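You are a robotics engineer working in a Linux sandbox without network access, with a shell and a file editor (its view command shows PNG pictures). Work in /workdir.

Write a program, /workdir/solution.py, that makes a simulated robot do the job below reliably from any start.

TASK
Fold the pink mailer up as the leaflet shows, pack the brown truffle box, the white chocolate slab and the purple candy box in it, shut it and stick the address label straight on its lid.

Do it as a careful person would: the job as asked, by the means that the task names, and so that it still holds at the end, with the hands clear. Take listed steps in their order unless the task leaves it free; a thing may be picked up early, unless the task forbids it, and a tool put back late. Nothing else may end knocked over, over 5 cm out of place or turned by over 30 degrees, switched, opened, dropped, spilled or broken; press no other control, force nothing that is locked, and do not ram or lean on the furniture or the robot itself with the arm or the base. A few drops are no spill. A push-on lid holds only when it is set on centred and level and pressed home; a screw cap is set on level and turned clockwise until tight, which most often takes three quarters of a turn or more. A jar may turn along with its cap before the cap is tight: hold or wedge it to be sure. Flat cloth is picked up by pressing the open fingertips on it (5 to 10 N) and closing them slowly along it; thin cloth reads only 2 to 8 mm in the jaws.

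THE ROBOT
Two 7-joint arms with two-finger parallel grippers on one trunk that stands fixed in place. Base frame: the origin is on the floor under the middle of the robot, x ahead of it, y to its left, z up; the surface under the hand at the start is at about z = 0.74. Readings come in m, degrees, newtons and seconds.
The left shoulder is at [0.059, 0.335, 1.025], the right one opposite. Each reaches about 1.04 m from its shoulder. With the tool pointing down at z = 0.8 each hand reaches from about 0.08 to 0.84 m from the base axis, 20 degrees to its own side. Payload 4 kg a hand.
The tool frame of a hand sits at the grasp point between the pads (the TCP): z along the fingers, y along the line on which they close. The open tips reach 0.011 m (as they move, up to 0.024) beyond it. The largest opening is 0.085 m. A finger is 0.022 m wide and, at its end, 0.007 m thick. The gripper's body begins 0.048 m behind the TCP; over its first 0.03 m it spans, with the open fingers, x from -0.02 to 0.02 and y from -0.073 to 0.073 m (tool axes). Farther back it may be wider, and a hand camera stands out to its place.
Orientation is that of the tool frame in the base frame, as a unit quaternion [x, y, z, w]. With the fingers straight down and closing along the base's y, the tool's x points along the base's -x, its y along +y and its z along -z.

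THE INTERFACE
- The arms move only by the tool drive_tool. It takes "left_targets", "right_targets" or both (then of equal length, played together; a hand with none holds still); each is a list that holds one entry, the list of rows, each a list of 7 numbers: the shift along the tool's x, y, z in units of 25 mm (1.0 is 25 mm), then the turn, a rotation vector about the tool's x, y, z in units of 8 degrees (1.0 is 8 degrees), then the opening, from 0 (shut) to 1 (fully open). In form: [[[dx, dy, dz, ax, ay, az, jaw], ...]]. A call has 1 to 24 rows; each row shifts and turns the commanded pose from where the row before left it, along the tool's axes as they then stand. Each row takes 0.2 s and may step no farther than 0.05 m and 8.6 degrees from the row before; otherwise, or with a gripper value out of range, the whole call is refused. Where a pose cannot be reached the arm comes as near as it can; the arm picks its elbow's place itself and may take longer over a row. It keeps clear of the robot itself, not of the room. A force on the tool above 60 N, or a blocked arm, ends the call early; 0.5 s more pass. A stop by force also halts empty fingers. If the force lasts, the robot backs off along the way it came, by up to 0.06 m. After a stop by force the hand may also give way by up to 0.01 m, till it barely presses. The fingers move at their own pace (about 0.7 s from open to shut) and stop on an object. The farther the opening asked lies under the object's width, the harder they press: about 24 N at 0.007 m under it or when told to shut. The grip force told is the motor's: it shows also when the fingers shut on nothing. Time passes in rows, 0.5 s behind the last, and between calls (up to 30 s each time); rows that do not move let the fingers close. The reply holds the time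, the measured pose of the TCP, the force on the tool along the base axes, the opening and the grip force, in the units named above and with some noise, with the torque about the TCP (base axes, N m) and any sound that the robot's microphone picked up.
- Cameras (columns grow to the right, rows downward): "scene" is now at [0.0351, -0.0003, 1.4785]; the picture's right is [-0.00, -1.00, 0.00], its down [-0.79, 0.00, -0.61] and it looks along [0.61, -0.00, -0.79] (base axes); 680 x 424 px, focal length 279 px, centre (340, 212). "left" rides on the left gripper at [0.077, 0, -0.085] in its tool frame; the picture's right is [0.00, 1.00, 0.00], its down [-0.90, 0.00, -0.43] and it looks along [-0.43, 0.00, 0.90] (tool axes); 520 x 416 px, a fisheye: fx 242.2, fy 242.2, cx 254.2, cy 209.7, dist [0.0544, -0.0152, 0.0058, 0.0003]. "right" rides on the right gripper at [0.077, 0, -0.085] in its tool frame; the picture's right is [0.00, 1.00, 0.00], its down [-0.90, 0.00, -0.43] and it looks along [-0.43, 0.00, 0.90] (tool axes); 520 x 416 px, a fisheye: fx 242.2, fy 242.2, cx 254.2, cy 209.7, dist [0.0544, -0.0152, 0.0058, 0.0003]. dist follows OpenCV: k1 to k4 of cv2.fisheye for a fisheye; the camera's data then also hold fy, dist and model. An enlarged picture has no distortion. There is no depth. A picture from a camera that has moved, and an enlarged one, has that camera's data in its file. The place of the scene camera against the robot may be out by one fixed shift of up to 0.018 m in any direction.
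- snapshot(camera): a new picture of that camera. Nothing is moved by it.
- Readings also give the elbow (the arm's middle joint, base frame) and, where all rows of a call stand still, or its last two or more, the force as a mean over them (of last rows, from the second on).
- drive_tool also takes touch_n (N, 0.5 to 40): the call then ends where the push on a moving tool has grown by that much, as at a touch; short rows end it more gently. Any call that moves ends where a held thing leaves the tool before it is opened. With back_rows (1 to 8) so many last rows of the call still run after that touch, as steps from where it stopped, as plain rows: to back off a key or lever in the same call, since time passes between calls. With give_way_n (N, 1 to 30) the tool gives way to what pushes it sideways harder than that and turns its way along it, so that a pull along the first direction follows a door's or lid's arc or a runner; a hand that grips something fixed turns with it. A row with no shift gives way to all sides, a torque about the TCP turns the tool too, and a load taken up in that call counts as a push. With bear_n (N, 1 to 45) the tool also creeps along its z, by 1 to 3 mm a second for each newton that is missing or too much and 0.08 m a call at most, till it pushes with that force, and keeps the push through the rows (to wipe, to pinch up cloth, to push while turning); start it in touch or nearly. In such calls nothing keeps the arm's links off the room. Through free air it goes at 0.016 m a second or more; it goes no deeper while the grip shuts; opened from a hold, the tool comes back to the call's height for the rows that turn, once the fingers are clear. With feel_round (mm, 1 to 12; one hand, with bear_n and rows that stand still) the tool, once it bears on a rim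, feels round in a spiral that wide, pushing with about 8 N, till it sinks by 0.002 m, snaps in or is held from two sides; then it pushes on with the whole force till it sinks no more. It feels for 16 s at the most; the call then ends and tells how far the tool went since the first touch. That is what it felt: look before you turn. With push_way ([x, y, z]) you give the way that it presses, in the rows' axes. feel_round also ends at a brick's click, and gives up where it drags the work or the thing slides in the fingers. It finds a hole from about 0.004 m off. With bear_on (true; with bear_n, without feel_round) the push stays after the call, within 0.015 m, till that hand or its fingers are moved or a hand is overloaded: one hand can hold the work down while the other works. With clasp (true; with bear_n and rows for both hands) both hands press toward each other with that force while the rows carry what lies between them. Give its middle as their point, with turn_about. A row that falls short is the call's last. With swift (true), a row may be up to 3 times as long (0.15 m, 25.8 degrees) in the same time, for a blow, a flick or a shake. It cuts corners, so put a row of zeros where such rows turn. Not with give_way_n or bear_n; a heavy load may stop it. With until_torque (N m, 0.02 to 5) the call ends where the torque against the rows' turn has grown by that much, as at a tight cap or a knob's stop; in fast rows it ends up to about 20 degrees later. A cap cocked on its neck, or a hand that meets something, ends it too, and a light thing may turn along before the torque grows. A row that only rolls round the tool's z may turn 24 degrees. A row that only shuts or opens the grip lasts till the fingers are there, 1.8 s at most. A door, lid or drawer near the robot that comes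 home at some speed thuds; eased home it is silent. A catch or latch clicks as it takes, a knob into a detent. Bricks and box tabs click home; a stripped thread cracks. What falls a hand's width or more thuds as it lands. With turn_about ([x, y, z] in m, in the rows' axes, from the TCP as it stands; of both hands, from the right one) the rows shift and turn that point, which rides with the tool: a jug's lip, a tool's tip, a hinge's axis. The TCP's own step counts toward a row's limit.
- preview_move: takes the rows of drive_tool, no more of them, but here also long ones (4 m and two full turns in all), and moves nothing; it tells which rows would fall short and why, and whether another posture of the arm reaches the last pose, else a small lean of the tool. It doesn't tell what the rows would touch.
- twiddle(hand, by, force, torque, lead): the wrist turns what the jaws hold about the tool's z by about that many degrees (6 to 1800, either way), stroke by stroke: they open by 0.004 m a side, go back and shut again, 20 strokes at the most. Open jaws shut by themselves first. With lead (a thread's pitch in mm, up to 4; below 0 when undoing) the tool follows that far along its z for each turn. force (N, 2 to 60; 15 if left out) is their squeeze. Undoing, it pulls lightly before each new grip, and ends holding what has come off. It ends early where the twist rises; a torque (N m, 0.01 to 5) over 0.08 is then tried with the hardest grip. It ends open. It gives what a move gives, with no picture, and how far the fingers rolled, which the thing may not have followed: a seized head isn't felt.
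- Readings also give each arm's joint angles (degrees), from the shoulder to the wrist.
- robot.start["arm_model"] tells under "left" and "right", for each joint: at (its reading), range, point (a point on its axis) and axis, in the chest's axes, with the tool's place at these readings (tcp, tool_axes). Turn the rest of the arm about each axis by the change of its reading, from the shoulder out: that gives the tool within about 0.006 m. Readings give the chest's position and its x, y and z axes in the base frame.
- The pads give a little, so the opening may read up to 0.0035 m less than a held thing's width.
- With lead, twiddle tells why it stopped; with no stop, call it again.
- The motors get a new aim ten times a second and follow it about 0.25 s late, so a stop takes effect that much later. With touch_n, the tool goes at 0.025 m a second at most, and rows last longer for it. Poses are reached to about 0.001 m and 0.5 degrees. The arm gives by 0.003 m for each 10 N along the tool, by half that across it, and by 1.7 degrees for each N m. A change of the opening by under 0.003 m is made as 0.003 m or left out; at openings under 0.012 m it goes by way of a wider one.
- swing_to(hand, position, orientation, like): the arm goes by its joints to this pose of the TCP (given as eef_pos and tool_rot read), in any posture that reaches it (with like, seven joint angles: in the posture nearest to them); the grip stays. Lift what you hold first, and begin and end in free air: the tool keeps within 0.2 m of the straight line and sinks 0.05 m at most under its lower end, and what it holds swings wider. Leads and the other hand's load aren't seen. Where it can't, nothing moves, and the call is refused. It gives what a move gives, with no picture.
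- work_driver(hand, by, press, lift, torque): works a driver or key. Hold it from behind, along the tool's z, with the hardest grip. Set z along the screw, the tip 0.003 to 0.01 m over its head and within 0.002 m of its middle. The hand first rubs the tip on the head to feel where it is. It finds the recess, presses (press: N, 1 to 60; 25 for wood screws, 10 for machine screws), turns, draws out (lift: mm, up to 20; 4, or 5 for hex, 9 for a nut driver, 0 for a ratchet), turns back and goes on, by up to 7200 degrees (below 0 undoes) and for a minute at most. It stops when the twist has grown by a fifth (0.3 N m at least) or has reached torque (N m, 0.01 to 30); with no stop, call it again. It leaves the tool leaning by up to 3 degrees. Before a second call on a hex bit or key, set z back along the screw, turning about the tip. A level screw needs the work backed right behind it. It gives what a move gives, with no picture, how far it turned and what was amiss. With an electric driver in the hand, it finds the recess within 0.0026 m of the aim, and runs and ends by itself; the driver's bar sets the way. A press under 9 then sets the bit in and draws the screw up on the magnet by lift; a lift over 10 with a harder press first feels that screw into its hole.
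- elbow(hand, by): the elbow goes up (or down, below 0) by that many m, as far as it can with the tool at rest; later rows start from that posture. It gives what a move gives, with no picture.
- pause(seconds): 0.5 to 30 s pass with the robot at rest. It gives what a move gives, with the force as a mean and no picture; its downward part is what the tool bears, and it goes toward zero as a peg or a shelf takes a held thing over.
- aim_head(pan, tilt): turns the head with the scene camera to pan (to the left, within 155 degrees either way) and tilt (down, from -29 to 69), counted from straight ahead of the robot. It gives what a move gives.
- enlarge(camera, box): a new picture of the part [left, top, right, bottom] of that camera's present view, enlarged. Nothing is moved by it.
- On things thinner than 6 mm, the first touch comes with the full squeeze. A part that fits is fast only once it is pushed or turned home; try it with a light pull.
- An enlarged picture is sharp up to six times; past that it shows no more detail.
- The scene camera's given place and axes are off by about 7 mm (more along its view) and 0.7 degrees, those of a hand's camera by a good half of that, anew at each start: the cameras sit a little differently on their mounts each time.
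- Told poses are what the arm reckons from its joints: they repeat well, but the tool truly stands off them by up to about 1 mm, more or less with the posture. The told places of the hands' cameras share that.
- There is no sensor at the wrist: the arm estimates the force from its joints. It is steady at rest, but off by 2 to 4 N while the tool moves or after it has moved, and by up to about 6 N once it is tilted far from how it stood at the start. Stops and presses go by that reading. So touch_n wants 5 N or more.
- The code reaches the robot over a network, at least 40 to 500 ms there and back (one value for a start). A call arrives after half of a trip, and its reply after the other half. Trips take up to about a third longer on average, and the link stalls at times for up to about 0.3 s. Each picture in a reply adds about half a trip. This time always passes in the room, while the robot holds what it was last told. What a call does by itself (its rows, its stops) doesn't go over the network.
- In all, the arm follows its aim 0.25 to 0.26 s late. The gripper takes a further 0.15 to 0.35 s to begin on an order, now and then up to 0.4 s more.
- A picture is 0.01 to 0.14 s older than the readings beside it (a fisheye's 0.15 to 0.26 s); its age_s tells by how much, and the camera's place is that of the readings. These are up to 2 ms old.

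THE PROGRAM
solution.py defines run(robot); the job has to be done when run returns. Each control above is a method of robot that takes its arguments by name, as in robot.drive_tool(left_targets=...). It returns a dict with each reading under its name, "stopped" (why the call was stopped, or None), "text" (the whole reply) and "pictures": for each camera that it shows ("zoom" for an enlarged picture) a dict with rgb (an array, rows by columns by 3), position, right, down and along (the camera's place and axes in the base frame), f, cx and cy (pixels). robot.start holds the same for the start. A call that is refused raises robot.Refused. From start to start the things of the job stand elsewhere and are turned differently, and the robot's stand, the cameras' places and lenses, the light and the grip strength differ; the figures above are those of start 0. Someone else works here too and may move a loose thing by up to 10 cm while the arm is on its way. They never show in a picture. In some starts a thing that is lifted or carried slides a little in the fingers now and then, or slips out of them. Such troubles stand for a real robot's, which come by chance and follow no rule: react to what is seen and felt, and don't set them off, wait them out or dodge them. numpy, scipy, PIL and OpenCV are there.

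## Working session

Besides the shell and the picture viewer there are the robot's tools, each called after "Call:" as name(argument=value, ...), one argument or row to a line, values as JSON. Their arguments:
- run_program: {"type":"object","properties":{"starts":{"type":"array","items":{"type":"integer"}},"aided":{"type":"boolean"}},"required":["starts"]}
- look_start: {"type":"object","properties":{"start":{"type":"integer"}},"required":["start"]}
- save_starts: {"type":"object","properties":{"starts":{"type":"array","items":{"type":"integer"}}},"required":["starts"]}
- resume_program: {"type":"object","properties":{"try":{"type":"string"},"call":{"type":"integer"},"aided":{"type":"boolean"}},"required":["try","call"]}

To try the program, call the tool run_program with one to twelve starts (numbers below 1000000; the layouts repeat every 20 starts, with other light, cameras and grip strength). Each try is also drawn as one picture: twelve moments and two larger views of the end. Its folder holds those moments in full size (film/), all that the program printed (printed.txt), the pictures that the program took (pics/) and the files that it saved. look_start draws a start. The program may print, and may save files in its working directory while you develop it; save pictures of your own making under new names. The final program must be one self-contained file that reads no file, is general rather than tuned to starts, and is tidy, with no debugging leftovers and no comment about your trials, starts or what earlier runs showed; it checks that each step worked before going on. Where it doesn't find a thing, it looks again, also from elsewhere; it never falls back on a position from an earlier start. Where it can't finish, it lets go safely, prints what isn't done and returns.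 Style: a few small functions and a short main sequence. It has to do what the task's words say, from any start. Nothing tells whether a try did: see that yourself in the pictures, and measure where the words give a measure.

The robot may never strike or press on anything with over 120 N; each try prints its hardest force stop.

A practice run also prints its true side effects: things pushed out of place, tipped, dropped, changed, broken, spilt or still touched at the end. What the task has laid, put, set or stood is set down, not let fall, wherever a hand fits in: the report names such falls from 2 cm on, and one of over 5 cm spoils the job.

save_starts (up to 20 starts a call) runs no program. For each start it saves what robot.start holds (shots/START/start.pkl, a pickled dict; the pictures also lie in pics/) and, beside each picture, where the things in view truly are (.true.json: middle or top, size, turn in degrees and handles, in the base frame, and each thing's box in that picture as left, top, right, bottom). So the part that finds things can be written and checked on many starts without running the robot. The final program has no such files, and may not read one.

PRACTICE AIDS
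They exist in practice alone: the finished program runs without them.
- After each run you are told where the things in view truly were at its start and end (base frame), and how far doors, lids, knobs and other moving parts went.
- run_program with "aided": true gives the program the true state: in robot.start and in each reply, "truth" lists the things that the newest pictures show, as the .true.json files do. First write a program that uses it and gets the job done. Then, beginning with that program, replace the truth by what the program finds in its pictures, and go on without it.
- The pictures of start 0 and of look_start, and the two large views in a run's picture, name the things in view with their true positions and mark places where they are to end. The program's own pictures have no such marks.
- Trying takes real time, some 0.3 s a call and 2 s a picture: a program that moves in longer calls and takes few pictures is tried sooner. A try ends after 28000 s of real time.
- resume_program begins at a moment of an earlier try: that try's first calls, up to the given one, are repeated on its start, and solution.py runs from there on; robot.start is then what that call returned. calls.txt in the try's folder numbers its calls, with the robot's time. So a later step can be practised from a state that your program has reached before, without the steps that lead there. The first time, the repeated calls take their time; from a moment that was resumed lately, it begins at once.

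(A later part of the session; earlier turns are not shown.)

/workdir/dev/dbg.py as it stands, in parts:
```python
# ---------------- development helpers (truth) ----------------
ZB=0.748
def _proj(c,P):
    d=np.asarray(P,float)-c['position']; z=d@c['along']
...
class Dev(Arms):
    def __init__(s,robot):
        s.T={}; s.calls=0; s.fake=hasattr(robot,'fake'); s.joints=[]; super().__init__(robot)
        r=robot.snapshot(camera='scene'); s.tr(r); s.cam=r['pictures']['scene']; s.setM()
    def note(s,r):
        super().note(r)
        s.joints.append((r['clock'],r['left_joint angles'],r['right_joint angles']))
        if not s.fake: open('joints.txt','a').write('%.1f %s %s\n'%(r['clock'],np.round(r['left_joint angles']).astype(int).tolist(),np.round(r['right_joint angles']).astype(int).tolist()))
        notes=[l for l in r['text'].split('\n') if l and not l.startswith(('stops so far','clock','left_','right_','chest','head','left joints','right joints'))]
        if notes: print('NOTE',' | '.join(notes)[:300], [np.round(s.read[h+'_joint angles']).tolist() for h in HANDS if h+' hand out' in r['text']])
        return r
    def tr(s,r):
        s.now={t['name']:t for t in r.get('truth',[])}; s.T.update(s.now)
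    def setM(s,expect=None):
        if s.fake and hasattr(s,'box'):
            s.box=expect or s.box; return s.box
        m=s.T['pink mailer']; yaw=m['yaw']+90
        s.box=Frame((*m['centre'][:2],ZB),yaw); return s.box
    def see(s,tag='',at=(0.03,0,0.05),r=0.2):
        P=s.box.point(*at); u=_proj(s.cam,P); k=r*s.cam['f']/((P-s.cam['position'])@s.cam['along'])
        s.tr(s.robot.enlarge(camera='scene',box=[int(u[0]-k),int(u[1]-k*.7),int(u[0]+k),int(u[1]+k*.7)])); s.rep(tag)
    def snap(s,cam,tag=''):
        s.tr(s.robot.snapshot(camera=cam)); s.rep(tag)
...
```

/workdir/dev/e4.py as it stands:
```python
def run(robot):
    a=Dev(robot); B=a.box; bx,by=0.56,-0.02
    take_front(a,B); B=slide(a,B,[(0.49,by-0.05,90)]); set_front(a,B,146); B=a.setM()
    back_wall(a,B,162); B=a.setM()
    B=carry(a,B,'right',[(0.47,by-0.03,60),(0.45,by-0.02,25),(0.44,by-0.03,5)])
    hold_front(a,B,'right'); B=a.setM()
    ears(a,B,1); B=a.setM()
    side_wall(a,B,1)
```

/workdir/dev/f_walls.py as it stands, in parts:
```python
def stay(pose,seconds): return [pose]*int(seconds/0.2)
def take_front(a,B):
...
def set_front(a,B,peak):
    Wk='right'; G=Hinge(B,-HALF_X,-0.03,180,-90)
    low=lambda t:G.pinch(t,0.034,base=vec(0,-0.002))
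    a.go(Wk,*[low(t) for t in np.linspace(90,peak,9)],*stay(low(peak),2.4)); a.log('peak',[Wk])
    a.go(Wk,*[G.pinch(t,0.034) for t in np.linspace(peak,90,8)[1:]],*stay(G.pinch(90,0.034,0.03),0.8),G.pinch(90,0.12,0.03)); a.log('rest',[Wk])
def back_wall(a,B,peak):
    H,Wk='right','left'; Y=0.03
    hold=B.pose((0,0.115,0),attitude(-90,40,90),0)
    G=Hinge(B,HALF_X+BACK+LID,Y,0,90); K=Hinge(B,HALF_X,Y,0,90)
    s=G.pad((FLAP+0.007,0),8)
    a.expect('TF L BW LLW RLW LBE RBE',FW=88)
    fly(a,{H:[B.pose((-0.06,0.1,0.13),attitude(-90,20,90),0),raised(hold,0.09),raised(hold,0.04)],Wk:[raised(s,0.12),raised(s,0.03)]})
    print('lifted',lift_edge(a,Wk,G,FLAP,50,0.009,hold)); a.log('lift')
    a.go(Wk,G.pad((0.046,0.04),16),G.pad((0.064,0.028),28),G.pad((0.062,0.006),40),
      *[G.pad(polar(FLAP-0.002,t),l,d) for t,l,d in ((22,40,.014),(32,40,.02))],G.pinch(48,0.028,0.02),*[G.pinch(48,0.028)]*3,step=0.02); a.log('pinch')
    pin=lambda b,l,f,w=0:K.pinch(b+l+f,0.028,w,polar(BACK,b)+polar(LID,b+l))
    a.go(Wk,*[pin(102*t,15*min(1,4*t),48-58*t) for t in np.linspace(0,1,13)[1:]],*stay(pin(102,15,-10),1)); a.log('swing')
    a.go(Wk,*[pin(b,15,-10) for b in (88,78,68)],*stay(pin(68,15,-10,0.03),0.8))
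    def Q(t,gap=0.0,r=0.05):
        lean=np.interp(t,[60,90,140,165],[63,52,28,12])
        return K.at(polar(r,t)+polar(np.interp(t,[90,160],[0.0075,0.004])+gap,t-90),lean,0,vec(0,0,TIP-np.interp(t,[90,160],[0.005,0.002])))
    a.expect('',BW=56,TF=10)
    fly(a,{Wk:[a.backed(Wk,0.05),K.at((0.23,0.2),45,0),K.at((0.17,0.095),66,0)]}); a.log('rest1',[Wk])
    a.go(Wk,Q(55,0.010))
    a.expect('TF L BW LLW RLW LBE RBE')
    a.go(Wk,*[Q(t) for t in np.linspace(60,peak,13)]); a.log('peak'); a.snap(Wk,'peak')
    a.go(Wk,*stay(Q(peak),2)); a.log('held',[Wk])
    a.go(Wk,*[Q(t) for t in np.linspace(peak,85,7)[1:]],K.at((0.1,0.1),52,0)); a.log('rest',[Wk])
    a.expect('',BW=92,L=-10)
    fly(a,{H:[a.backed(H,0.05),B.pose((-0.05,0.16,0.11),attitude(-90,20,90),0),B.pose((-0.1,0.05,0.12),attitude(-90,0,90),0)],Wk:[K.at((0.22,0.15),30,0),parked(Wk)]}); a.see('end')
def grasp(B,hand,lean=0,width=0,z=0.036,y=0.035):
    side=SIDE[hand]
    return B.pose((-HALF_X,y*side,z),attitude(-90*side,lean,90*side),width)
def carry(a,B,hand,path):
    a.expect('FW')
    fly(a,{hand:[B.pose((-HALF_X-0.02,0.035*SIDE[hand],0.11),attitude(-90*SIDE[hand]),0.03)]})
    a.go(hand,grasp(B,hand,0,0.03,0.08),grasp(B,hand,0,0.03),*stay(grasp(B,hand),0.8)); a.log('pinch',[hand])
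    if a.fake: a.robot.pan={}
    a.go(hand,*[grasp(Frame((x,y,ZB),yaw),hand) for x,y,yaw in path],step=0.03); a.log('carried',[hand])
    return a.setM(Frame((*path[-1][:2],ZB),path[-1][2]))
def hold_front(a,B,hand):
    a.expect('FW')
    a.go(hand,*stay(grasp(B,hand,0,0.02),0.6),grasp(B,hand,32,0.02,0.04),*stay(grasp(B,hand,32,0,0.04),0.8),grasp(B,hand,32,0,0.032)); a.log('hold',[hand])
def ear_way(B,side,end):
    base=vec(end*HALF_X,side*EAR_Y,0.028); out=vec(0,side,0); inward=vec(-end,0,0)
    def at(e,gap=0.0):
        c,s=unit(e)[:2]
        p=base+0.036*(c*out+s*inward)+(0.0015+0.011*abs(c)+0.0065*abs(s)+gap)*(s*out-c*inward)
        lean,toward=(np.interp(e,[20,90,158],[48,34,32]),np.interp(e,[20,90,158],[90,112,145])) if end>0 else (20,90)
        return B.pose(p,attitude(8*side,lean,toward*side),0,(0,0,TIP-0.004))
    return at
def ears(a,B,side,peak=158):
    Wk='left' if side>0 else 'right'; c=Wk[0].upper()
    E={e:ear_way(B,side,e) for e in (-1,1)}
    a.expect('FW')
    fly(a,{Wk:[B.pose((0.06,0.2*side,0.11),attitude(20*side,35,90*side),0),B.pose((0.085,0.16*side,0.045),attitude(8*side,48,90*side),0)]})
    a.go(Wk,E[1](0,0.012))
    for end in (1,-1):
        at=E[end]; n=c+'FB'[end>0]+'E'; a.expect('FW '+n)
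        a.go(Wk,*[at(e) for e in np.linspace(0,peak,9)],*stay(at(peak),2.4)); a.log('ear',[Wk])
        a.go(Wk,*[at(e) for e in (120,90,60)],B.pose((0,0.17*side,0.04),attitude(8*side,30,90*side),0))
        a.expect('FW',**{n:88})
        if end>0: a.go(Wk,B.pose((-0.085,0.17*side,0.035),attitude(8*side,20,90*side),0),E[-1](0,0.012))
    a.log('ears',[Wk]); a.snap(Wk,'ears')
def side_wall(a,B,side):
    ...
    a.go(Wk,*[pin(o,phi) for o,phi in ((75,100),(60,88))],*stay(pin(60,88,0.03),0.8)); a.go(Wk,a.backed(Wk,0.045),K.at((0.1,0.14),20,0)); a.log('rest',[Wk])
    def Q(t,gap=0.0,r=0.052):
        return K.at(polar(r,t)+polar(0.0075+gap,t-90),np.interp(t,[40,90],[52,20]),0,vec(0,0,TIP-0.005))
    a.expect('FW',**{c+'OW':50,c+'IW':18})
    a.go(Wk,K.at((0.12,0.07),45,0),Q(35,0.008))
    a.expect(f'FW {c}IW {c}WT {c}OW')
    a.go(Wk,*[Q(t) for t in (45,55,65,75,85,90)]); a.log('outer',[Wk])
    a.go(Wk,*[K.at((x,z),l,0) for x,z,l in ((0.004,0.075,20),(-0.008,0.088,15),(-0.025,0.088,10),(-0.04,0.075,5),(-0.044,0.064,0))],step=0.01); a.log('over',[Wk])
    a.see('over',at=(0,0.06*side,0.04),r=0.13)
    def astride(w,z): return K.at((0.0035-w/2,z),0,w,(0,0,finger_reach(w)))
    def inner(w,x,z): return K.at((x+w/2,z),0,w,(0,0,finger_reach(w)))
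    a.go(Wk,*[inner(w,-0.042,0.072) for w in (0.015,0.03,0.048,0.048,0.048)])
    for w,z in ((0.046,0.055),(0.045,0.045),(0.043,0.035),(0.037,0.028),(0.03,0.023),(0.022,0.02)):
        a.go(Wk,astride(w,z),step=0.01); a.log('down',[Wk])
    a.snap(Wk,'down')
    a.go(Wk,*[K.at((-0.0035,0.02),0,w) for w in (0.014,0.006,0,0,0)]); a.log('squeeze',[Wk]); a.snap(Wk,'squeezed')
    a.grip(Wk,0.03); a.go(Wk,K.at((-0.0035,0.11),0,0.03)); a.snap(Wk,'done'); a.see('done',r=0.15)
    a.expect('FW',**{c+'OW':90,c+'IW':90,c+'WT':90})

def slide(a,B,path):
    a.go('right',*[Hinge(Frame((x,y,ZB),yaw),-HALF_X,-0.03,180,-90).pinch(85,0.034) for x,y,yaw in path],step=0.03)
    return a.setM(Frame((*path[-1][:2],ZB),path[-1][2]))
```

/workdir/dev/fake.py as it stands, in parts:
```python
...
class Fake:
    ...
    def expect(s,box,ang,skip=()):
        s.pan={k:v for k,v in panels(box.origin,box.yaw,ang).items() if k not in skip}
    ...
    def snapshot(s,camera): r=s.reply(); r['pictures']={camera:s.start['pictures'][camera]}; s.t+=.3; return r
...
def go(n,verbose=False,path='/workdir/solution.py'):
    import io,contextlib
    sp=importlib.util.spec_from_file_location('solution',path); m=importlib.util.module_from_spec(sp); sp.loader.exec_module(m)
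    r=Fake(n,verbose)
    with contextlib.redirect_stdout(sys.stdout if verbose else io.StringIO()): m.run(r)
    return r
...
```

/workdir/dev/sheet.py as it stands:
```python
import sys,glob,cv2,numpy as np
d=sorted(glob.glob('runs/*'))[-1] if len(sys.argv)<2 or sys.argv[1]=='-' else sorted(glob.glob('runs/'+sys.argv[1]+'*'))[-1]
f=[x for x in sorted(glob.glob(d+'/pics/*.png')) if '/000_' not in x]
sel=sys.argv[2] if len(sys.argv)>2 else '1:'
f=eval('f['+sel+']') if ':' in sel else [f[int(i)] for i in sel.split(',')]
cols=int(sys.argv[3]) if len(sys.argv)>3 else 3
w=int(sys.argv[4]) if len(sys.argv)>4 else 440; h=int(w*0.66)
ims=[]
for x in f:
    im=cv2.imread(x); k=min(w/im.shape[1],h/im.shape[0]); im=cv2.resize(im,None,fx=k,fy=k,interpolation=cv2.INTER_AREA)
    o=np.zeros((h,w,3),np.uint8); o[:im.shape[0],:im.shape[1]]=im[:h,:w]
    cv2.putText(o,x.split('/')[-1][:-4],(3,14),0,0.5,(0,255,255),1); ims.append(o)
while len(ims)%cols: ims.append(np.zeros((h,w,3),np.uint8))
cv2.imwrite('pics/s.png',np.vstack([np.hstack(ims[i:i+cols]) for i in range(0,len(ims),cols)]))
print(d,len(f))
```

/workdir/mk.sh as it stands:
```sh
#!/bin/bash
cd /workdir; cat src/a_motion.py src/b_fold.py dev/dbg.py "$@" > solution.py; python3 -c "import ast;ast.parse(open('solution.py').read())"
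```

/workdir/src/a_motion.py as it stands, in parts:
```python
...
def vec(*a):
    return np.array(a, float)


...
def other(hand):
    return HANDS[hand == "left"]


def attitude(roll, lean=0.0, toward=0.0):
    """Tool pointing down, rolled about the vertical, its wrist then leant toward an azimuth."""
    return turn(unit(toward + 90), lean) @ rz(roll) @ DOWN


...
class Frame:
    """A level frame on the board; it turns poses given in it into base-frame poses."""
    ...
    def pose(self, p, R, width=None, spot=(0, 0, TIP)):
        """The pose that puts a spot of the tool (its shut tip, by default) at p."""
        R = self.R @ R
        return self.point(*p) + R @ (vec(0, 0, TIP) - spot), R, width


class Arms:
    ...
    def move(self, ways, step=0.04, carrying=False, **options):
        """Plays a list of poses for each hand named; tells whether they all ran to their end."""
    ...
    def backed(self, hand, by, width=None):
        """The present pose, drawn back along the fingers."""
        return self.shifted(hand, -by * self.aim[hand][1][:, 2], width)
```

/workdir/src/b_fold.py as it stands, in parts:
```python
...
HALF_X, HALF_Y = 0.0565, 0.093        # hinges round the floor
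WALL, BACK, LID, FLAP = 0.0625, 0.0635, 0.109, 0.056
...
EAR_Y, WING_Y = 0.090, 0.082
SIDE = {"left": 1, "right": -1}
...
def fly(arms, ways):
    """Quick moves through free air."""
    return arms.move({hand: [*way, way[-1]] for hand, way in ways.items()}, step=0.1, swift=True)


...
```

Call:
run_program(
  starts=[9,49],
  aided=true,
)

```text
start 9: the program crashed; ended at 1 s after 2 calls; force stops 0; side effects: none; picture: runs/030_start9/film.png
truly, at the start (base frame, m): pink mailer middle [0.549, -0.051, 0.749], turned 0.0 degrees; brown truffle box middle [0.639, 0.343, 0.757], turned 98.0 degrees; pink mailer inside top [0.549, -0.047, 0.751], turned 0.0 degrees; white chocolate slab middle [0.476, 0.308, 0.756], turned -105.0 degrees; purple candy box middle [0.374, 0.26, 0.757], turned 17.0 degrees; address label middle [0.513, -0.34, 0.824], turned -90.0 degrees; pink mailer front wall middle [0.55, -0.139, 0.749], turned to 0.0 degrees (shut 90.0, open 0.0); pink mailer left front ear middle [0.435, -0.138, 0.749], turned to -0.0 degrees (shut 90.0, open 0.0); parcel board middle [0.56, -0.02, 0.744], turned -90.0 degrees; pink mailer left outer wall middle [0.424, -0.052, 0.749], turned to -0.0 degrees (shut 90.0, open 0.0); pink mailer right front ear middle [0.665, -0.137, 0.749], turned to -0.0 degrees (shut 90.0, open 0.0); pink mailer left wall top middle [0.389, -0.052, 0.749], turned to -0.0 degrees (shut 90.0, open 0.0); pink mailer right outer wall middle [0.674, -0.05, 0.749], turned to 0.0 degrees (shut 90.0, open 0.0); pink mailer back wall middle [0.548, 0.037, 0.749], turned to -0.0 degrees (shut 90.0, open 0.0); label feeder middle [0.571, -0.34, 0.785], turned -90.0 degrees; pink mailer left back ear middle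 [0.433, 0.035, 0.749], turned to 0.0 degrees (shut 90.0, open 0.0)
truly, at the end (base frame, m): pink mailer middle [0.549, -0.051, 0.749], turned 0.0 degrees; brown truffle box middle [0.639, 0.343, 0.757], turned 98.0 degrees; pink mailer inside top [0.549, -0.047, 0.751], turned 0.0 degrees; white chocolate slab middle [0.476, 0.308, 0.756], turned -105.0 degrees; purple candy box middle [0.374, 0.26, 0.757], turned 17.0 degrees; address label middle [0.513, -0.34, 0.824], turned -90.0 degrees; pink mailer front wall middle [0.55, -0.139, 0.749], turned to 0.0 degrees (shut 90.0, open 0.0); pink mailer left front ear middle [0.435, -0.138, 0.749], turned to -0.0 degrees (shut 90.0, open 0.0); parcel board middle [0.56, -0.02, 0.744], turned -90.0 degrees; pink mailer left outer wall middle [0.424, -0.052, 0.749], turned to -0.0 degrees (shut 90.0, open 0.0); pink mailer right front ear middle [0.665, -0.137, 0.749], turned to -0.0 degrees (shut 90.0, open 0.0); pink mailer left wall top middle [0.389, -0.052, 0.749], turned to -0.0 degrees (shut 90.0, open 0.0); pink mailer right outer wall middle [0.674, -0.05, 0.749], turned to 0.0 degrees (shut 90.0, open 0.0); pink mailer back wall middle [0.548, 0.037, 0.749], turned to -0.0 degrees (shut 90.0, open 0.0); label feeder middle [0.571, -0.34, 0.785], turned -90.0 degrees; pink mailer left back ear middle [0.433, 0.035, 0.749], turned to 0.0 degrees (shut 90.0, open 0.0)
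truly, parts that move: pink mailer front wall turns from 90 (shut) to 0 (open) degrees: 0 at the start, 0 to 0 on the way, 0 at the end; pink mailer left front ear turns from 90 (shut) to 0 (open) degrees: -0 at the start, -0 to -0 on the way, -0 at the end; pink mailer left outer wall turns from 90 (shut) to 0 (open) degrees: -0 at the start, -0 to -0 on the way, -0 at the end; pink mailer right front ear turns from 90 (shut) to 0 (open) degrees: -0 at the start, -0 to -0 on the way, -0 at the end; pink mailer left wall top turns from 90 (shut) to 0 (open) degrees: -0 at the start, -0 to -0 on the way, -0 at the end; pink mailer right outer wall turns from 90 (shut) to 0 (open) degrees: 0 at the start, 0 to 0 on the way, 0 at the end; pink mailer back wall turns from 90 (shut) to 0 (open) degrees: -0 at the start, -0 to -0 on the way, -0 at the end; pink mailer left back ear turns from 90 (shut) to 0 (open) degrees: 0 at the start, 0 to 0 on the way, 0 at the end
Traceback (most recent call last):
  File "solution.py", line 379, in run
    take_front(a,B); B=slide(a,B,[(0.49,by-0.05,90)]); set_front(a,B,146); B=a.setM()
    ~~~~~~~~~~^^^^^
  File "solution.py", line 273, in take_front
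    a.expect('FW LFE RFE')
    ~~~~~~~~^^^^^^^^^^^^^^
  File "solution.py", line 266, in _expect
    if s.fake: s.robot.expect(s.box,s.ang,skip.split())
               ~~~~~~~~~~~~~~^^^^^^^^^^^^^^^^^^^^^^^^^^
TypeError: Robot.__getattr__.<locals>.call() takes 0 positional arguments but 3 were given

start 49: the program crashed; ended at 2 s after 2 calls; force stops 0; side effects: none; picture: runs/030_start49/film.png
truly, at the start (base frame, m): pink mailer middle [0.549, -0.051, 0.749], turned 0.0 degrees; brown truffle box middle [0.639, 0.343, 0.757], turned 98.0 degrees; pink mailer inside top [0.549, -0.047, 0.751], turned 0.0 degrees; white chocolate slab middle [0.476, 0.308, 0.756], turned -105.0 degrees; purple candy box middle [0.374, 0.26, 0.757], turned 17.0 degrees; address label middle [0.513, -0.34, 0.824], turned -90.0 degrees; pink mailer tuck flap middle [0.547, 0.206, 0.749], turned to 0.0 degrees (shut 90.0, open 0.0); pink mailer front wall middle [0.55, -0.138, 0.749], turned to 0.0 degrees (shut 90.0, open 0.0); pink mailer lid middle [0.548, 0.124, 0.749], turned to 0.0 degrees (shut 90.0, open 0.0); pink mailer left lid wing middle [0.443, 0.123, 0.749], turned to 0.0 degrees (shut 90.0, open 0.0); pink mailer left front ear middle [0.435, -0.138, 0.749], turned to -0.0 degrees (shut 90.0, open 0.0); label feeder middle [0.571, -0.34, 0.785], turned -90.0 degrees; pink mailer left outer wall middle [0.424, -0.052, 0.749], turned to -0.0 degrees (shut 90.0, open 0.0); pink mailer right front ear middle [0.665, -0.137, 0.749], turned to -0.0 degrees (shut 90.0, open 0.0); parcel board middle [0.56, -0.02, 0.744], turned -90.0 degrees; pink mailer right lid wing middle [0.653, 0.125, 0.749], turned to 0.0 degrees (shut 90.0, open 0.0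)
truly, at the end (base frame, m): pink mailer middle [0.549, -0.051, 0.749], turned 0.0 degrees; brown truffle box middle [0.639, 0.343, 0.757], turned 98.0 degrees; pink mailer inside top [0.549, -0.047, 0.751], turned 0.0 degrees; white chocolate slab middle [0.476, 0.308, 0.756], turned -105.0 degrees; purple candy box middle [0.374, 0.26, 0.757], turned 17.0 degrees; address label middle [0.513, -0.34, 0.824], turned -90.0 degrees; pink mailer tuck flap middle [0.547, 0.206, 0.749], turned to 0.0 degrees (shut 90.0, open 0.0); pink mailer front wall middle [0.55, -0.138, 0.749], turned to 0.0 degrees (shut 90.0, open 0.0); pink mailer lid middle [0.548, 0.124, 0.749], turned to 0.0 degrees (shut 90.0, open 0.0); pink mailer left lid wing middle [0.443, 0.123, 0.749], turned to 0.0 degrees (shut 90.0, open 0.0); pink mailer left front ear middle [0.435, -0.138, 0.749], turned to -0.0 degrees (shut 90.0, open 0.0); label feeder middle [0.571, -0.34, 0.785], turned -90.0 degrees; pink mailer left outer wall middle [0.424, -0.052, 0.749], turned to -0.0 degrees (shut 90.0, open 0.0); pink mailer right front ear middle [0.665, -0.137, 0.749], turned to -0.0 degrees (shut 90.0, open 0.0); parcel board middle [0.56, -0.02, 0.744], turned -90.0 degrees; pink mailer right lid wing middle [0.653, 0.125, 0.749], turned to 0.0 degrees (shut 90.0, open 0.0)
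truly, parts that move: pink mailer tuck flap turns from 90 (shut) to 0 (open) degrees: 0 at the start, 0 to 0 on the way, 0 at the end; pink mailer front wall turns from 90 (shut) to 0 (open) degrees: 0 at the start, 0 to 0 on the way, 0 at the end; pink mailer lid turns from 90 (shut) to 0 (open) degrees: 0 at the start, 0 to 0 on the way, 0 at the end; pink mailer left lid wing turns from 90 (shut) to 0 (open) degrees: 0 at the start, 0 to 0 on the way, 0 at the end; pink mailer left front ear turns from 90 (shut) to 0 (open) degrees: -0 at the start, -0 to -0 on the way, -0 at the end; pink mailer left outer wall turns from 90 (shut) to 0 (open) degrees: -0 at the start, -0 to -0 on the way, -0 at the end; pink mailer right front ear turns from 90 (shut) to 0 (open) degrees: -0 at the start, -0 to -0 on the way, -0 at the end; pink mailer right lid wing turns from 90 (shut) to 0 (open) degrees: 0 at the start, 0 to 0 on the way, 0 at the end
Traceback (most recent call last):
  File "solution.py", line 379, in run
    take_front(a,B); B=slide(a,B,[(0.49,by-0.05,90)]); set_front(a,B,146); B=a.setM()
    ~~~~~~~~~~^^^^^
  File "solution.py", line 273, in take_front
    a.expect('FW LFE RFE')
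    ~~~~~~~~^^^^^^^^^^^^^^
  File "solution.py", line 266, in _expect
    if s.fake: s.robot.expect(s.box,s.ang,skip.split())
               ~~~~~~~~~~~~~~^^^^^^^^^^^^^^^^^^^^^^^^^^
TypeError: Robot.__getattr__.<locals>.call() takes 0 positional arguments but 3 were given
```

```bash
cd /workdir; sed -i "s/s.fake=hasattr(robot,'fake')/s.fake=type(robot).__name__=='Fake'/" dev/dbg.py; ./mk.sh dev/f_walls.py dev/e4.py
```

```text
(no output)
```

Call:
run_program(
  starts=[9],
  aided=true,
)

```text
start 9: the program ran to its end; ended at 142 s after 64 calls; force stops 0; side effects: gift mailer front is still touched; picture: runs/031_start9/film.png
truly, at the start (base frame, m): pink mailer middle [0.549, -0.051, 0.749], turned 0.0 degrees; brown truffle box middle [0.639, 0.343, 0.757], turned 98.0 degrees; pink mailer inside top [0.549, -0.047, 0.751], turned 0.0 degrees; white chocolate slab middle [0.476, 0.308, 0.756], turned -105.0 degrees; purple candy box middle [0.374, 0.26, 0.757], turned 17.0 degrees; address label middle [0.513, -0.34, 0.824], turned -90.0 degrees; pink mailer front wall middle [0.55, -0.139, 0.749], turned to 0.0 degrees (shut 90.0, open 0.0); pink mailer left front ear middle [0.435, -0.138, 0.749], turned to -0.0 degrees (shut 90.0, open 0.0); parcel board middle [0.56, -0.02, 0.744], turned -90.0 degrees; pink mailer left outer wall middle [0.424, -0.052, 0.749], turned to -0.0 degrees (shut 90.0, open 0.0); pink mailer right front ear middle [0.665, -0.137, 0.749], turned to -0.0 degrees (shut 90.0, open 0.0); pink mailer left wall top middle [0.389, -0.052, 0.749], turned to -0.0 degrees (shut 90.0, open 0.0); pink mailer right outer wall middle [0.674, -0.05, 0.749], turned to 0.0 degrees (shut 90.0, open 0.0);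 pink mailer back wall middle [0.548, 0.037, 0.749], turned to -0.0 degrees (shut 90.0, open 0.0); label feeder middle [0.571, -0.34, 0.785], turned -90.0 degrees; pink mailer left back ear middle [0.433, 0.035, 0.749], turned to 0.0 degrees (shut 90.0, open 0.0)
truly, at the end (base frame, m): pink mailer middle [0.441, -0.054, 0.751], turned -85.0 degrees; brown truffle box middle [0.639, 0.343, 0.757], turned 98.0 degrees; pink mailer inside top [0.445, -0.054, 0.753], turned -85.0 degrees; white chocolate slab middle [0.476, 0.308, 0.756], turned -105.0 degrees; purple candy box middle [0.374, 0.26, 0.757], turned 17.0 degrees; address label middle [0.513, -0.34, 0.823], turned -90.0 degrees; pink mailer front wall middle [0.385, -0.059, 0.781], turned to 90.6 degrees (shut 90.0, open 0.0); pink mailer left wall top middle [0.432, 0.036, 0.815], turned to 78.6 degrees (shut 90.0, open 0.0); pink mailer right front ear middle [0.395, -0.174, 0.78], turned to -1.1 degrees (shut 90.0, open 0.0); pink mailer left inner wall middle [0.433, 0.032, 0.784], turned to 100.6 degrees (shut 90.0, open 0.0); pink mailer left outer wall middle [0.432, 0.039, 0.783], turned to 89.7 degrees (shut 90.0, open 0.0); pink mailer left front ear middle [0.401, 0.033, 0.78], turned to 89.5 degrees (shut 90.0, open 0.0); pink mailer right outer wall middle [0.453, -0.178, 0.751], turned to 0.8 degrees (shut 90.0, open 0.0); pink mailer left lid wing middle [0.534, 0.06, 0.861], turned to 0.1 degrees (shut 90.0, open 0.0); pink mailer back wall middle [0.51, -0.048, 0.781], turned to 65.4 degrees (shut 90.0, open 0.0); pink mailer right wall top middle [0.456, -0.213, 0.752], turned to -0.0 degrees (shut 90.0, open 0.0)
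truly, parts that move: pink mailer front wall turns from 90 (shut) to 0 (open) degrees: 0 at the start, 0 to 142.2 on the way, 90.6 at the end; pink mailer left front ear turns from 90 (shut) to 0 (open) degrees: -0 at the start, -12.1 to 156.7 on the way, 89.5 at the end; pink mailer left outer wall turns from 90 (shut) to 0 (open) degrees: -0 at the start, -0.1 to 90.5 on the way, 89.7 at the end; pink mailer right front ear turns from 90 (shut) to 0 (open) degrees: -0 at the start, -12.1 to -0 on the way, -1.1 at the end; pink mailer left wall top turns from 90 (shut) to 0 (open) degrees: -0 at the start, -0 to 98.1 on the way, 78.6 at the end; pink mailer right outer wall turns from 90 (shut) to 0 (open) degrees: 0 at the start, 0 to 2.1 on the way, 0.8 at the end; pink mailer back wall turns from 90 (shut) to 0 (open) degrees: -0 at the start, -0 to 148.3 on the way, 65.4 at the end; pink mailer left back ear turns from 90 (shut) to 0 (open) degrees: 0 at the start, -47.9 to 0.1 on the way, -22 at the end
[1, -6, -1] w 3.2 r [-57.1, -32.8, 40.2] F [-2, 1, 14] w 2.9
 SEE pinch [0.441, -0.055, 0.75] -85.0 0 BW=79 FW=89 LBE=-22 LFE=87 LIW=33 LOW=4 LWT=10 RFE=-1 ROW=0 RWT=-0
up t117 l [-8.2, 83.0, 100.1] F [3, 2, -5] w 2.9 r [-56.7, -32.2, 40.8] F [-1, 1, 15] w 2.9
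 SEE up [0.441, -0.054, 0.751] -85.0 1 FW=90 LBE=-25 LFE=90 LIW=16 LLW=0 LOW=90 LWT=3 L=0 RFE=-1 ROW=1
rest t121 l [-8.1, 193.7, 142.8] F [1, 1, -2] w 0.0
 SEE rest [0.441, -0.054, 0.75] -85.0 0 BW=72 FW=90 LFE=87 LIW=15 LLW=0 LWT=1 RBE=-10 RFE=-1 ROW=1 RWT=-0
outer t125 l [-7.9, 102.6, 49.6] F [1, 6, -3] w 0.0
 SEE outer [0.442, -0.055, 0.751] -85.0 2 BW=65 FW=91 LBE=-22 LFE=92 LIW=15 LLW=0 LOW=90 LWT=1 RFE=-1 ROW=1
over t128 l [-8.0, 49.1, 68.3] F [2, -1, 0] w 0.0
 SEE over [0.442, -0.055, 0.751] -85.0 1 BW=66 FW=90 LBE=-22 LFE=90 LIW=36 LOW=90 LWT=58 L=0 RFE=-1 ROW=1
 SEE over [0.442, -0.055, 0.751] -85.0 1 BW=66 FW=90 LBE=-22 LFE=90 LIW=36 LOW=90 LWT=58 L=0 RFE=-1 ROW=1
down t131 l [-7.6, 74.5, 60.4] F [1, 3, 9] w 45.6
 SEE down [0.442, -0.055, 0.75] -85.0 1 BW=69 FW=90 LBE=-22 LFE=89 LIW=34 LLW=0 LOW=88 LWT=68 RFE=-1 ROW=1
down t131 l [-8.9, 74.2, 45.8] F [3, -1, 0] w 45.1
 SEE down [0.442, -0.055, 0.751] -85.0 1 BW=68 FW=90 LBE=-23 LFE=90 LIW=33 LLW=0 LOW=89 LWT=86 RFE=-1 ROW=1
down t133 l [-8.3, 75.3, 36.1] F [1, -1, -1] w 41.9
 SEE down [0.442, -0.055, 0.751] -85.0 1 BW=67 FW=90 LBE=-23 LFE=89 LIW=32 LLW=0 LOW=89 LWT=98 RFE=-1 ROW=1
down t134 l [-8.3, 77.5, 29.9] F [2, -3, 0] w 37.6
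 SEE down [0.442, -0.055, 0.751] -85.0 1 BW=67 FW=90 LBE=-23 LFE=89 LIW=42 LLW=0 LOW=89 LWT=98 RFE=-1 ROW=1
down t135 l [-8.1, 81.5, 25.7] F [1, -3, -1] w 30.7
 SEE down [0.442, -0.055, 0.751] -85.0 1 BW=67 FW=90 LBE=-23 LFE=90 LIW=54 LLW=0 LOW=89 LWT=98 RFE=-1 ROW=1
down t137 l [-8.3, 84.1, 23.7] F [1, -4, -1] w 23.7
 SEE down [0.441, -0.054, 0.751] -85.0 1 BW=67 FW=90 LBE=-23 LFE=90 LIW=63 LLW=0 LOW=89 LWT=98 RFE=-1 ROW=1
 SEE down [0.441, -0.054, 0.751] -85.0 1 BW=67 FW=90 LBE=-23 LFE=90 LIW=63 LLW=0 LOW=89 LWT=98 RFE=-1 ROW=1
squeeze t139 l [-7.8, 91.2, 25.7] F [1, 0, 5] w 9.1
 SEE squeeze [0.442, -0.054, 0.751] -85.0 1 BW=66 FW=90 LBE=-22 LFE=90 LIW=110 LLW=0 LOW=90 LWT=70 RFE=-1 ROW=1
 SEE squeezed [0.442, -0.054, 0.751] -85.0 1 BW=66 FW=90 LBE=-22 LFE=90 LIW=110 LLW=0 LOW=90 LWT=70 RFE=-1 ROW=1
 SEE done [0.441, -0.054, 0.751] -85.0 1 BW=65 FW=91 LFE=90 LIW=101 LLW=0 LOW=90 LWT=79 RFE=-1 ROW=1 RWT=-0
 SEE done [0.441, -0.054, 0.751] -85.0 1 BW=65 FW=91 LFE=90 LIW=101 LLW=0 LOW=90 LWT=79 RFE=-1 ROW=1 RWT=-0
```

```bash
cd /workdir; head -44 runs/031_start9/printed.txt | cut -c1-220; cat runs/031_start9/joints.txt | awk 'NR%2==0' | head -30; python3 dev/sheet.py 031 1: 4 330
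```

```text
lifted True
lift t11 l [-5.6, -31.0, 9.5] F [8, 6, 25] w 0.0 r [-73.0, -29.8, 44.9] F [-10, 3, 5] w 51.5
 SEE lift [0.549, -0.051, 0.749] 0.0 0 BW=0 FW=46 LFE=0 LOW=0 RBE=0 RFE=0 RIW=-0 ROW=0 RWT=-0
pinch t15 l [-5.8, -31.2, 9.5] F [8, 6, 25] w 0.0 r [-65.1, -30.4, 35.8] F [0, -1, 3] w 3.2
 SEE pinch [0.549, -0.051, 0.749] 0.0 0 BW=0 FW=76 LFE=0 LOW=0 RBE=0 RFE=0 RIW=-0 ROW=0 RWT=-0
peak t24 r [-27.5, -30.4, 23.6] F [3, -3, 6] w 3.2
 SEE peak [0.55, -0.05, 0.749] -1.0 0 BW=-0 FW=142 LFE=-12 LOW=0 RBE=1 RFE=-12 RIW=0 ROW=0 RWT=0
rest t30 r [-62.0, -29.0, 121.8] F [0, 0, -1] w 30.1
 SEE rest [0.55, -0.052, 0.749] 0.0 0 BW=-0 FW=79 LFE=-1 LOW=0 RBE=1 RFE=-1 RIW=0 ROW=0 RWT=0
lifted True
lift t39 l [240.5, 28.8, 41.6] F [10, -3, 4] w 51.5 r [-0.6, 115.1, 9.2] F [-5, 8, 32] w 0.0
 SEE lift [0.55, -0.053, 0.749] 0.0 0 FW=79 LBE=0 LFE=-1 LIW=0 LLW=0 LOW=-0 LWT=1 L=-0 TF=47
pinch t43 l [244.3, 30.3, 25.0] F [-2, -3, -1] w 2.9 r [-0.2, 114.7, 9.3] F [-5, 7, 32] w 0.0
 SEE pinch [0.55, -0.053, 0.75] 0.0 0 FW=79 LBE=0 LFE=-1 LIW=0 LLW=0 LOW=-0 LWT=1 L=4 TF=44
swing t47 l [-12.4, 30.6, 187.0] F [3, 2, -13] w 3.2 r [0.2, 111.3, 9.6] F [-2, 0, 27] w 0.0
 SEE swing [0.553, -0.056, 0.751] -2.0 1 BW=108 FW=79 LBE=0 LFE=-1 LIW=0 LLW=0 LOW=1 LWT=1 L=4 TF=-3
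rest1 t53 l [226.9, 30.2, 97.9] F [-2, -2, 0] w 0.0
 SEE rest1 [0.553, -0.054, 0.75] -1.0 0 FW=79 LBE=0 LFE=-1 LIW=0 LLW=0 LOW=-0 LWT=1 L=1 TF=8
peak t58 l [16.8, 28.9, 33.2] F [14, 7, 21] w 0.0 r [0.9, 111.4, 9.5] F [-1, -1, 25] w 0.0
 SEE peak [0.553, -0.054, 0.749] -1.0 0 BW=142 FW=79 LBE=-8 LFE=-1 LIW=0 LLW=0 LOW=-0 LWT=1 L=0
 SEE peak [0.553, -0.054, 0.749] -1.0 0 BW=143 FW=79 LBE=-9 LFE=-1 LIW=0 LLW=0 LOW=-0 LWT=1 L=0
held t61 l [13.5, 28.7, 28.8] F [8, 2, 13] w 0.0
 SEE held [0.553, -0.055, 0.749] -2.0 0 BW=148 FW=79 LBE=-27 LFE=-1 LIW=0 LLW=0 LOW=-0 LWT=1 L=0
rest t64 l [157.0, 29.7, 102.5] F [0, -2, 0] w 0.0
 SEE rest [0.553, -0.055, 0.75] -2.0 0 FW=79 LBE=-10 LFE=-1 LIW=0 LLW=0 LOW=-0 LWT=1 L=0 TF=8
 SEE end [0.553, -0.055, 0.749] -2.0 0 BW=81 FW=79 LFE=-1 LLW=0 LOW=-0 LWT=1 L=0 RFE=-1 TF=8
pinch t75 r [-57.8, -34.4, 35.9] F [0, 0, -1] w 2.9
 SEE pinch [0.554, -0.055, 0.75] -2.0 0 BW=79 FW=87 LFE=-1 L=0 RBE=-10 RFE=-1 RLW=1 ROW=0 RWT=0
carried t78 r [-41.9, 165.0, 37.6] F [2, -1, 2] w 3.2
 SEE carried [0.44, -0.051, 0.753] -85.0 2 BW=78 FW=89 LFE=-1 LOW=0 L=0 RBE=-10 RFE=-1 RLW=1 ROW=2 RWT=0
hold t82 r [-56.4, -37.2, 40.9] F [-1, 0, 17] w 2.9
 SEE hold [0.441, -0.055, 0.749] -85.0 0 BW=75 FW=90 LFE=-1 L=0 RBE=-10 RFE=-1 RIW=-0 RLW=1 ROW=0 RWT=0
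ear t91 l [30.9, 60.1, 24.9] F [1, 1, -2] w 0.0
 SEE ear [0.441, -0.055, 0.749] -85.0 0 BW=79 FW=90 LBE=-22 LFE=-1 LLW=0 LOW=0 LWT=1 L=0 RFE=-1 ROW=0
ear t100 l [-30.1, 60.6, 25.0] F [2, 1, -2] w 0.0
 SEE ear [0.441, -0.055, 0.749] -85.0 0 BW=79 FW=89 LBE=-22 LFE=157 LIW=-0 LLW=0 LOW=0 LWT=1 RFE=-1 ROW=0
ears t102 l [-0.0, 170.6, 40.7] F [1, 0, -1] w 0.0
 SEE ears [0.441, -0.055, 0.749] -85.0 0 BW=79 FW=89 LBE=-22 LFE=87 LIW=-0 LLW=0 LOW=0 LWT=1 RFE=-1 ROW=0
 SEE ears [0.441, -0.055, 0.749] -85.0 0 BW=79 FW=89 LBE=-22 LFE=87 LIW=-0 LLW=0 LOW=0 LWT=1 RFE=-1 ROW=0
lifted True
lift t108 l [-8.0, 177.5, 45.1] F [1, 9, 6] w 51.2 r [-57.1, -33.0, 40.3] F [-1, -1, 12] w 2.9
 SEE lift [0.441, -0.055, 0.749] -85.0 0 BW=79 FW=89 LBE=-22 LFE=87 LIW=36 LLW=0 LOW=-0 LWT=12 RFE=-1 ROW=0
pinch t112 l [-8.6, 181.6, 28.3] F [1, -6, -1] w 3.2 r [-57.1, -32.8, 40.2] F [-2, 1, 14] w 2.9
 SEE pinch [0.441, -0.055, 0.75] -85.0 0 BW=79 FW=89 LBE=-22 LFE=87 LIW=33 LOW=4 LWT=10 RFE=-1 ROW=0 RWT=-0
6.7 [26, 54, 15, 86, -73, 55, -55] [34, 49, 34, 87, -42, 56, 16]
9.1 [24, 58, 13, 86, -75, 53, -50] [34, 52, 33, 87, -42, 52, 15]
15.1 [24, 58, 13, 86, -75, 53, -50] [32, 48, 30, 87, -46, 55, 18]
19.3 [-20, 25, -16, 86, 7, 71, 48] [42, 44, 35, 97, -39, 50, 12]
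29.8 [-20, 25, -16, 86, 7, 71, 48] [40, 44, 36, 77, -29, 67, -1]
35.6 [20, 43, 18, 103, -33, 39, 20] [39, 50, -28, 132, 115, 58, 12]
38.9 [26, 39, 21, 100, -29, 45, 12] [39, 50, -28, 132, 115, 58, 12]
47.4 [53, 60, 25, 29, -8, 105, -38] [39, 50, -28, 132, 116, 59, 11]
53.1 [-16, 55, 3, 99, -65, 78, 66] [39, 50, -28, 132, 116, 59, 11]
58.5 [46, 49, 25, 85, -41, 50, -3] [39, 50, -28, 132, 116, 59, 11]
64.4 [-3, 45, 3, 104, -66, 63, 54] [39, 50, -28, 132, 116, 59, 11]
72.3 [5, 24, 21, 86, -9, 71, 62] [44, 48, 48, 79, -39, 70, 7]
78.3 [5, 24, 21, 86, -9, 71, 62] [76, 48, 66, 116, -58, 55, -64]
85.3 [-41, 72, -64, 109, 28, 24, 148] [41, 46, 48, 127, -82, 69, -18]
91.1 [45, 38, 3, 126, -17, -16, 142] [41, 46, 48, 127, -82, 69, -18]
95.7 [5, 36, -32, 129, 16, 7, 122] [41, 46, 48, 127, -82, 69, -18]
102.2 [-26, 47, -50, 123, 22, 15, 136] [41, 46, 48, 127, -82, 69, -18]
105.2 [0, 40, -29, 119, 29, 23, 126] [41, 46, 48, 127, -82, 69, -18]
108.4 [2, 36, -34, 114, 25, 33, 125] [41, 46, 48, 127, -82, 69, -18]
116.6 [34, 47, -27, 77, 30, 80, 108] [41, 46, 48, 127, -82, 69, -18]
121.2 [-26, 28, -54, 115, 7, 38, 148] [41, 46, 48, 127, -82, 69, -18]
125.0 [-2, 40, -41, 114, 23, 23, 126] [41, 46, 48, 128, -82, 69, -18]
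129.6 [20, 41, -33, 96, 27, 52, 112] [41, 46, 48, 127, -82, 69, -18]
131.4 [21, 43, -31, 97, 28, 48, 111] [41, 46, 48, 127, -82, 69, -18]
134.0 [21, 44, -30, 98, 30, 45, 110] [41, 46, 48, 127, -82, 69, -18]
136.7 [20, 44, -30, 99, 30, 44, 110] [41, 46, 48, 127, -82, 69, -18]
140.8 [20, 44, -30, 100, 30, 44, 110] [41, 46, 48, 127, -82, 69, -18]
runs/031_start9 8
```

View /workdir/pics/s.png

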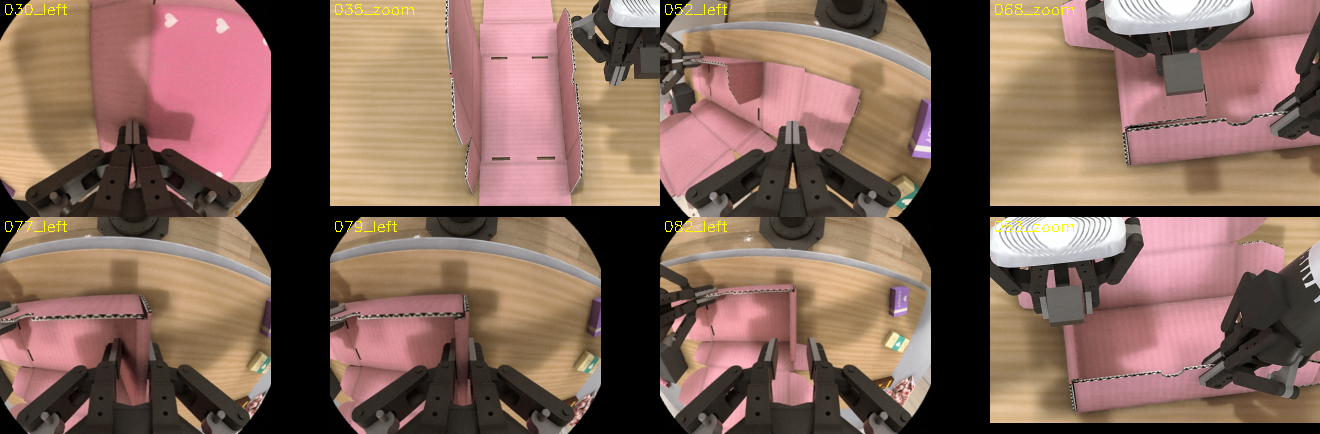

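```bash
cd /workdir; grep -c NOTE runs/031_start9/printed.txt; grep NOTE runs/031_start9/printed.txt | cut -c1-200; sed -n '26,36p' runs/031_start9/calls.txt
python3 - <<'EOF'
s=open('dev/f_walls.py').read()
s=s.replace("hold=B.pose((0,0.115,0),attitude(-90,40,90),0)","hold=B.pose((-0.022,0.125,0),attitude(-90,40,90),0)")
s=s.replace("base=vec(end*HALF_X,side*EAR_Y,0.028); out","base=vec(end*HALF_X+(0.005 if end>0 else 0),side*EAR_Y,0.028); out")
s=s.replace("B.pose((0.085,0.16*side,0.045),attitude(8*side,48,90*side),0)]})\n    a.go(Wk,E[1](0,0.012))","B.pose((0.1,0.16*side,0.045),attitude(8*side,48,90*side),0)]})\n    a.go(Wk,E[1](-20,0.012))")
s=s.replace("for e in np.linspace(0,peak,9)]","for e in np.linspace(-20*(end>0),peak,10)]")
s=s.replace("a.expect('',BW=92,L=-10)","a.expect('',BW=80,L=0)")
s=s.replace("""    for w,z in ((0.046,0.055),(0.045,0.045),(0.043,0.035),(0.037,0.028),(0.03,0.023),(0.022,0.02)):
        a.go(Wk,astride(w,z),step=0.01); a.log('down',[Wk])
    a.snap(Wk,'down')
""","""    for part in (((0.046,0.055),(0.045,0.045)),((0.043,0.035),(0.037,0.028)),((0.03,0.023),(0.022,0.02))):
        a.go(Wk,*[astride(w,z) for w,z in part],step=0.007); a.log('down',[Wk])
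""")
s=s.replace("a.log('squeeze',[Wk]); a.snap(Wk,'squeezed')","a.log('squeeze',[Wk]); print(a.read['text'][-200:])")
s=s.replace("    a.see('over',at=(0,0.06*side,0.04),r=0.13)\n","")
s+='''
def swap(a,B,hand,to):
    old=other(hand); side=SIDE[hand]
    g=lambda F,w=0,z=0.04,back=0:F.pose((-HALF_X,0.035*side+back*0.53*side,z+back*0.85),attitude(90*side,32,90*side),w)
    a.expect('FW')
    a.move({old:[*stay((None,None,0.03),0.6),a.backed(old,0.06)],hand:[B.pose((-0.04,0.09*side,0.13),attitude(40*side,15,90*side),0.035)]})
    fly(a,{old:[B.pose((-0.06,-0.17*side,0.14),attitude(-150*side,20,-90*side),0),B.pose((-0.03,-0.2*side,0.14),attitude(-20*side,20,-90*side),0)],hand:[g(B,0.035,back=0.07)]})
    a.go(hand,g(B,0.035),*stay(g(B),1.0)); a.log('pinch',[hand])
    F=Frame((*to[:2],ZB),to[2])
    if a.fake: a.robot.pan={}
    a.go(hand,g(F),g(F,z=0.032),step=0.03); a.log('moved',[hand])
    return a.setM(F)
'''
open('dev/f_walls.py','w').write(s)
s=open('dev/dbg.py').read()
s=s.replace("        if notes: print(","        if 'click' in r['text'] or 'sound' in r['text']: print('SOUND',[l for l in r['text'].split('\\n') if 'click' in l or 'sound' in l])\n        if notes: print(")
open('dev/dbg.py','w').write(s)
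EOF
cat > dev/e4.py <<'EOF'
def run(robot):
    a=Dev(robot); B=a.box; bx,by=0.56,-0.02
    if a.fake:
        take_front(a,B); B=slide(a,B,[(0.49,by-0.05,90)]); set_front(a,B,146); B=a.setM()
        back_wall(a,B,152); B=a.setM()
        B=carry(a,B,'right',[(0.47,by-0.03,60),(0.45,by-0.02,25),(0.44,by-0.03,5)])
        hold_front(a,B,'right'); B=a.setM()
    else: a.aim['right']=(*a.aim['right'][:2],0)
    ears(a,B,1); B=a.setM()
    side_wall(a,B,1); B=a.setM()
    B=swap(a,B,'left',(0.45,by+0.08,-5))
    ears(a,B,-1); B=a.setM()
    side_wall(a,B,-1)
EOF
./mk.sh dev/f_walls.py dev/e4.py; time python3 dev/fake.py 9 | cut -c1-200
```

```text
0
26 69.0 s enlarge
27 72.3 s drive_tool
28 75.3 s drive_tool
29 78.3 s drive_tool
30 82.3 s drive_tool
31 85.3 s drive_tool
32 86.4 s drive_tool
33 91.1 s drive_tool
34 93.3 s drive_tool
35 95.7 s drive_tool
36 100.3 s drive_tool
time [197]
back_wall:291 | right j4 margin 2 ALL
back_wall:292/lift_edge:217 | right j4 margin 2 ALL
back_wall:293 | left knuckle-white chocolate slab 4 ALL
back_wall:293 | left link-white chocolate slab 8 ALL
back_wall:296 | arms 111 ALL
back_wall:303 | left link-L -0 ALL
back_wall:309 | right j4 margin 1 ALL
ears:335 | left j7 margin 1 ALL
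ears:339 | left link-LLW 2 ALL
side_wall:362 | left tip-LFE -0 ALL
side_wall:369 | left tip-LFE -4 ALL
swap:382 | right j7 margin 1 ALL
ears:335 | right j7 margin 2 ALL
ears:339 | right link-RLW 2 ALL
side_wall:362 | right tip-RFE -0 ALL
side_wall:369 | right tip-RFE -4 ALL
real	0m7.582s
user	0m7.507s
sys	0m0.130s
```

```bash
cd /workdir; python3 - <<'EOF'
s=open('dev/dbg.py').read()
s=s.replace("""        if not s.fake: open('joints.txt','a')""","""        if not s.fake: open('aims.txt','a').write(repr((round(r['clock'],1),{h:(p.round(5).tolist(),Rotation.from_matrix(R).as_quat().round(6).tolist(),float(w)) for h,(p,R,w) in s.aim.items()}))+'\\n')
        if not s.fake: open('joints.txt','a')""")
s=s.replace("""        r=robot.snapshot(camera='scene'); s.tr(r)""","""        if RESUME and not s.fake:
            for h,(p,q,w) in RESUME.items(): s.aim[h]=(vec(*p),Rotation.from_quat(q).as_matrix(),w)
        r=robot.snapshot(camera='scene'); s.tr(r)""")
s=s.replace("ZB=0.748\n","ZB=0.748; RESUME=None\n")
open('dev/dbg.py','w').write(s)
s=open('dev/e4.py').read()
s=s.replace("else: a.aim['right']=(*a.aim['right'][:2],0)","else: a.aim['right']=grasp(Frame((0.44,-0.051,ZB),5),'right',32,0,0.032)")
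open('dev/e4.py','w').write(s)
open('dev/aim.py','w').write('''import sys,glob
# python3 dev/aim.py <run> <call>  -> appends the commanded poses at that call to solution.py
d=sorted(glob.glob('runs/'+sys.argv[1]+'*'))[-1]
t=[float(l.split()[1]) for l in open(d+'/calls.txt') if l.split()[0]==sys.argv[2]][0]
A=[eval(l) for l in open(d+'/aims.txt')]
a=[x for x in A if x[0]<=t+0.25][-1]
open('solution.py','a').write('\\nRESUME=%r\\n'%a[1]); print(t,a[0])
''')
EOF
./mk.sh dev/f_walls.py dev/e4.py
```

```text
(no output)
```

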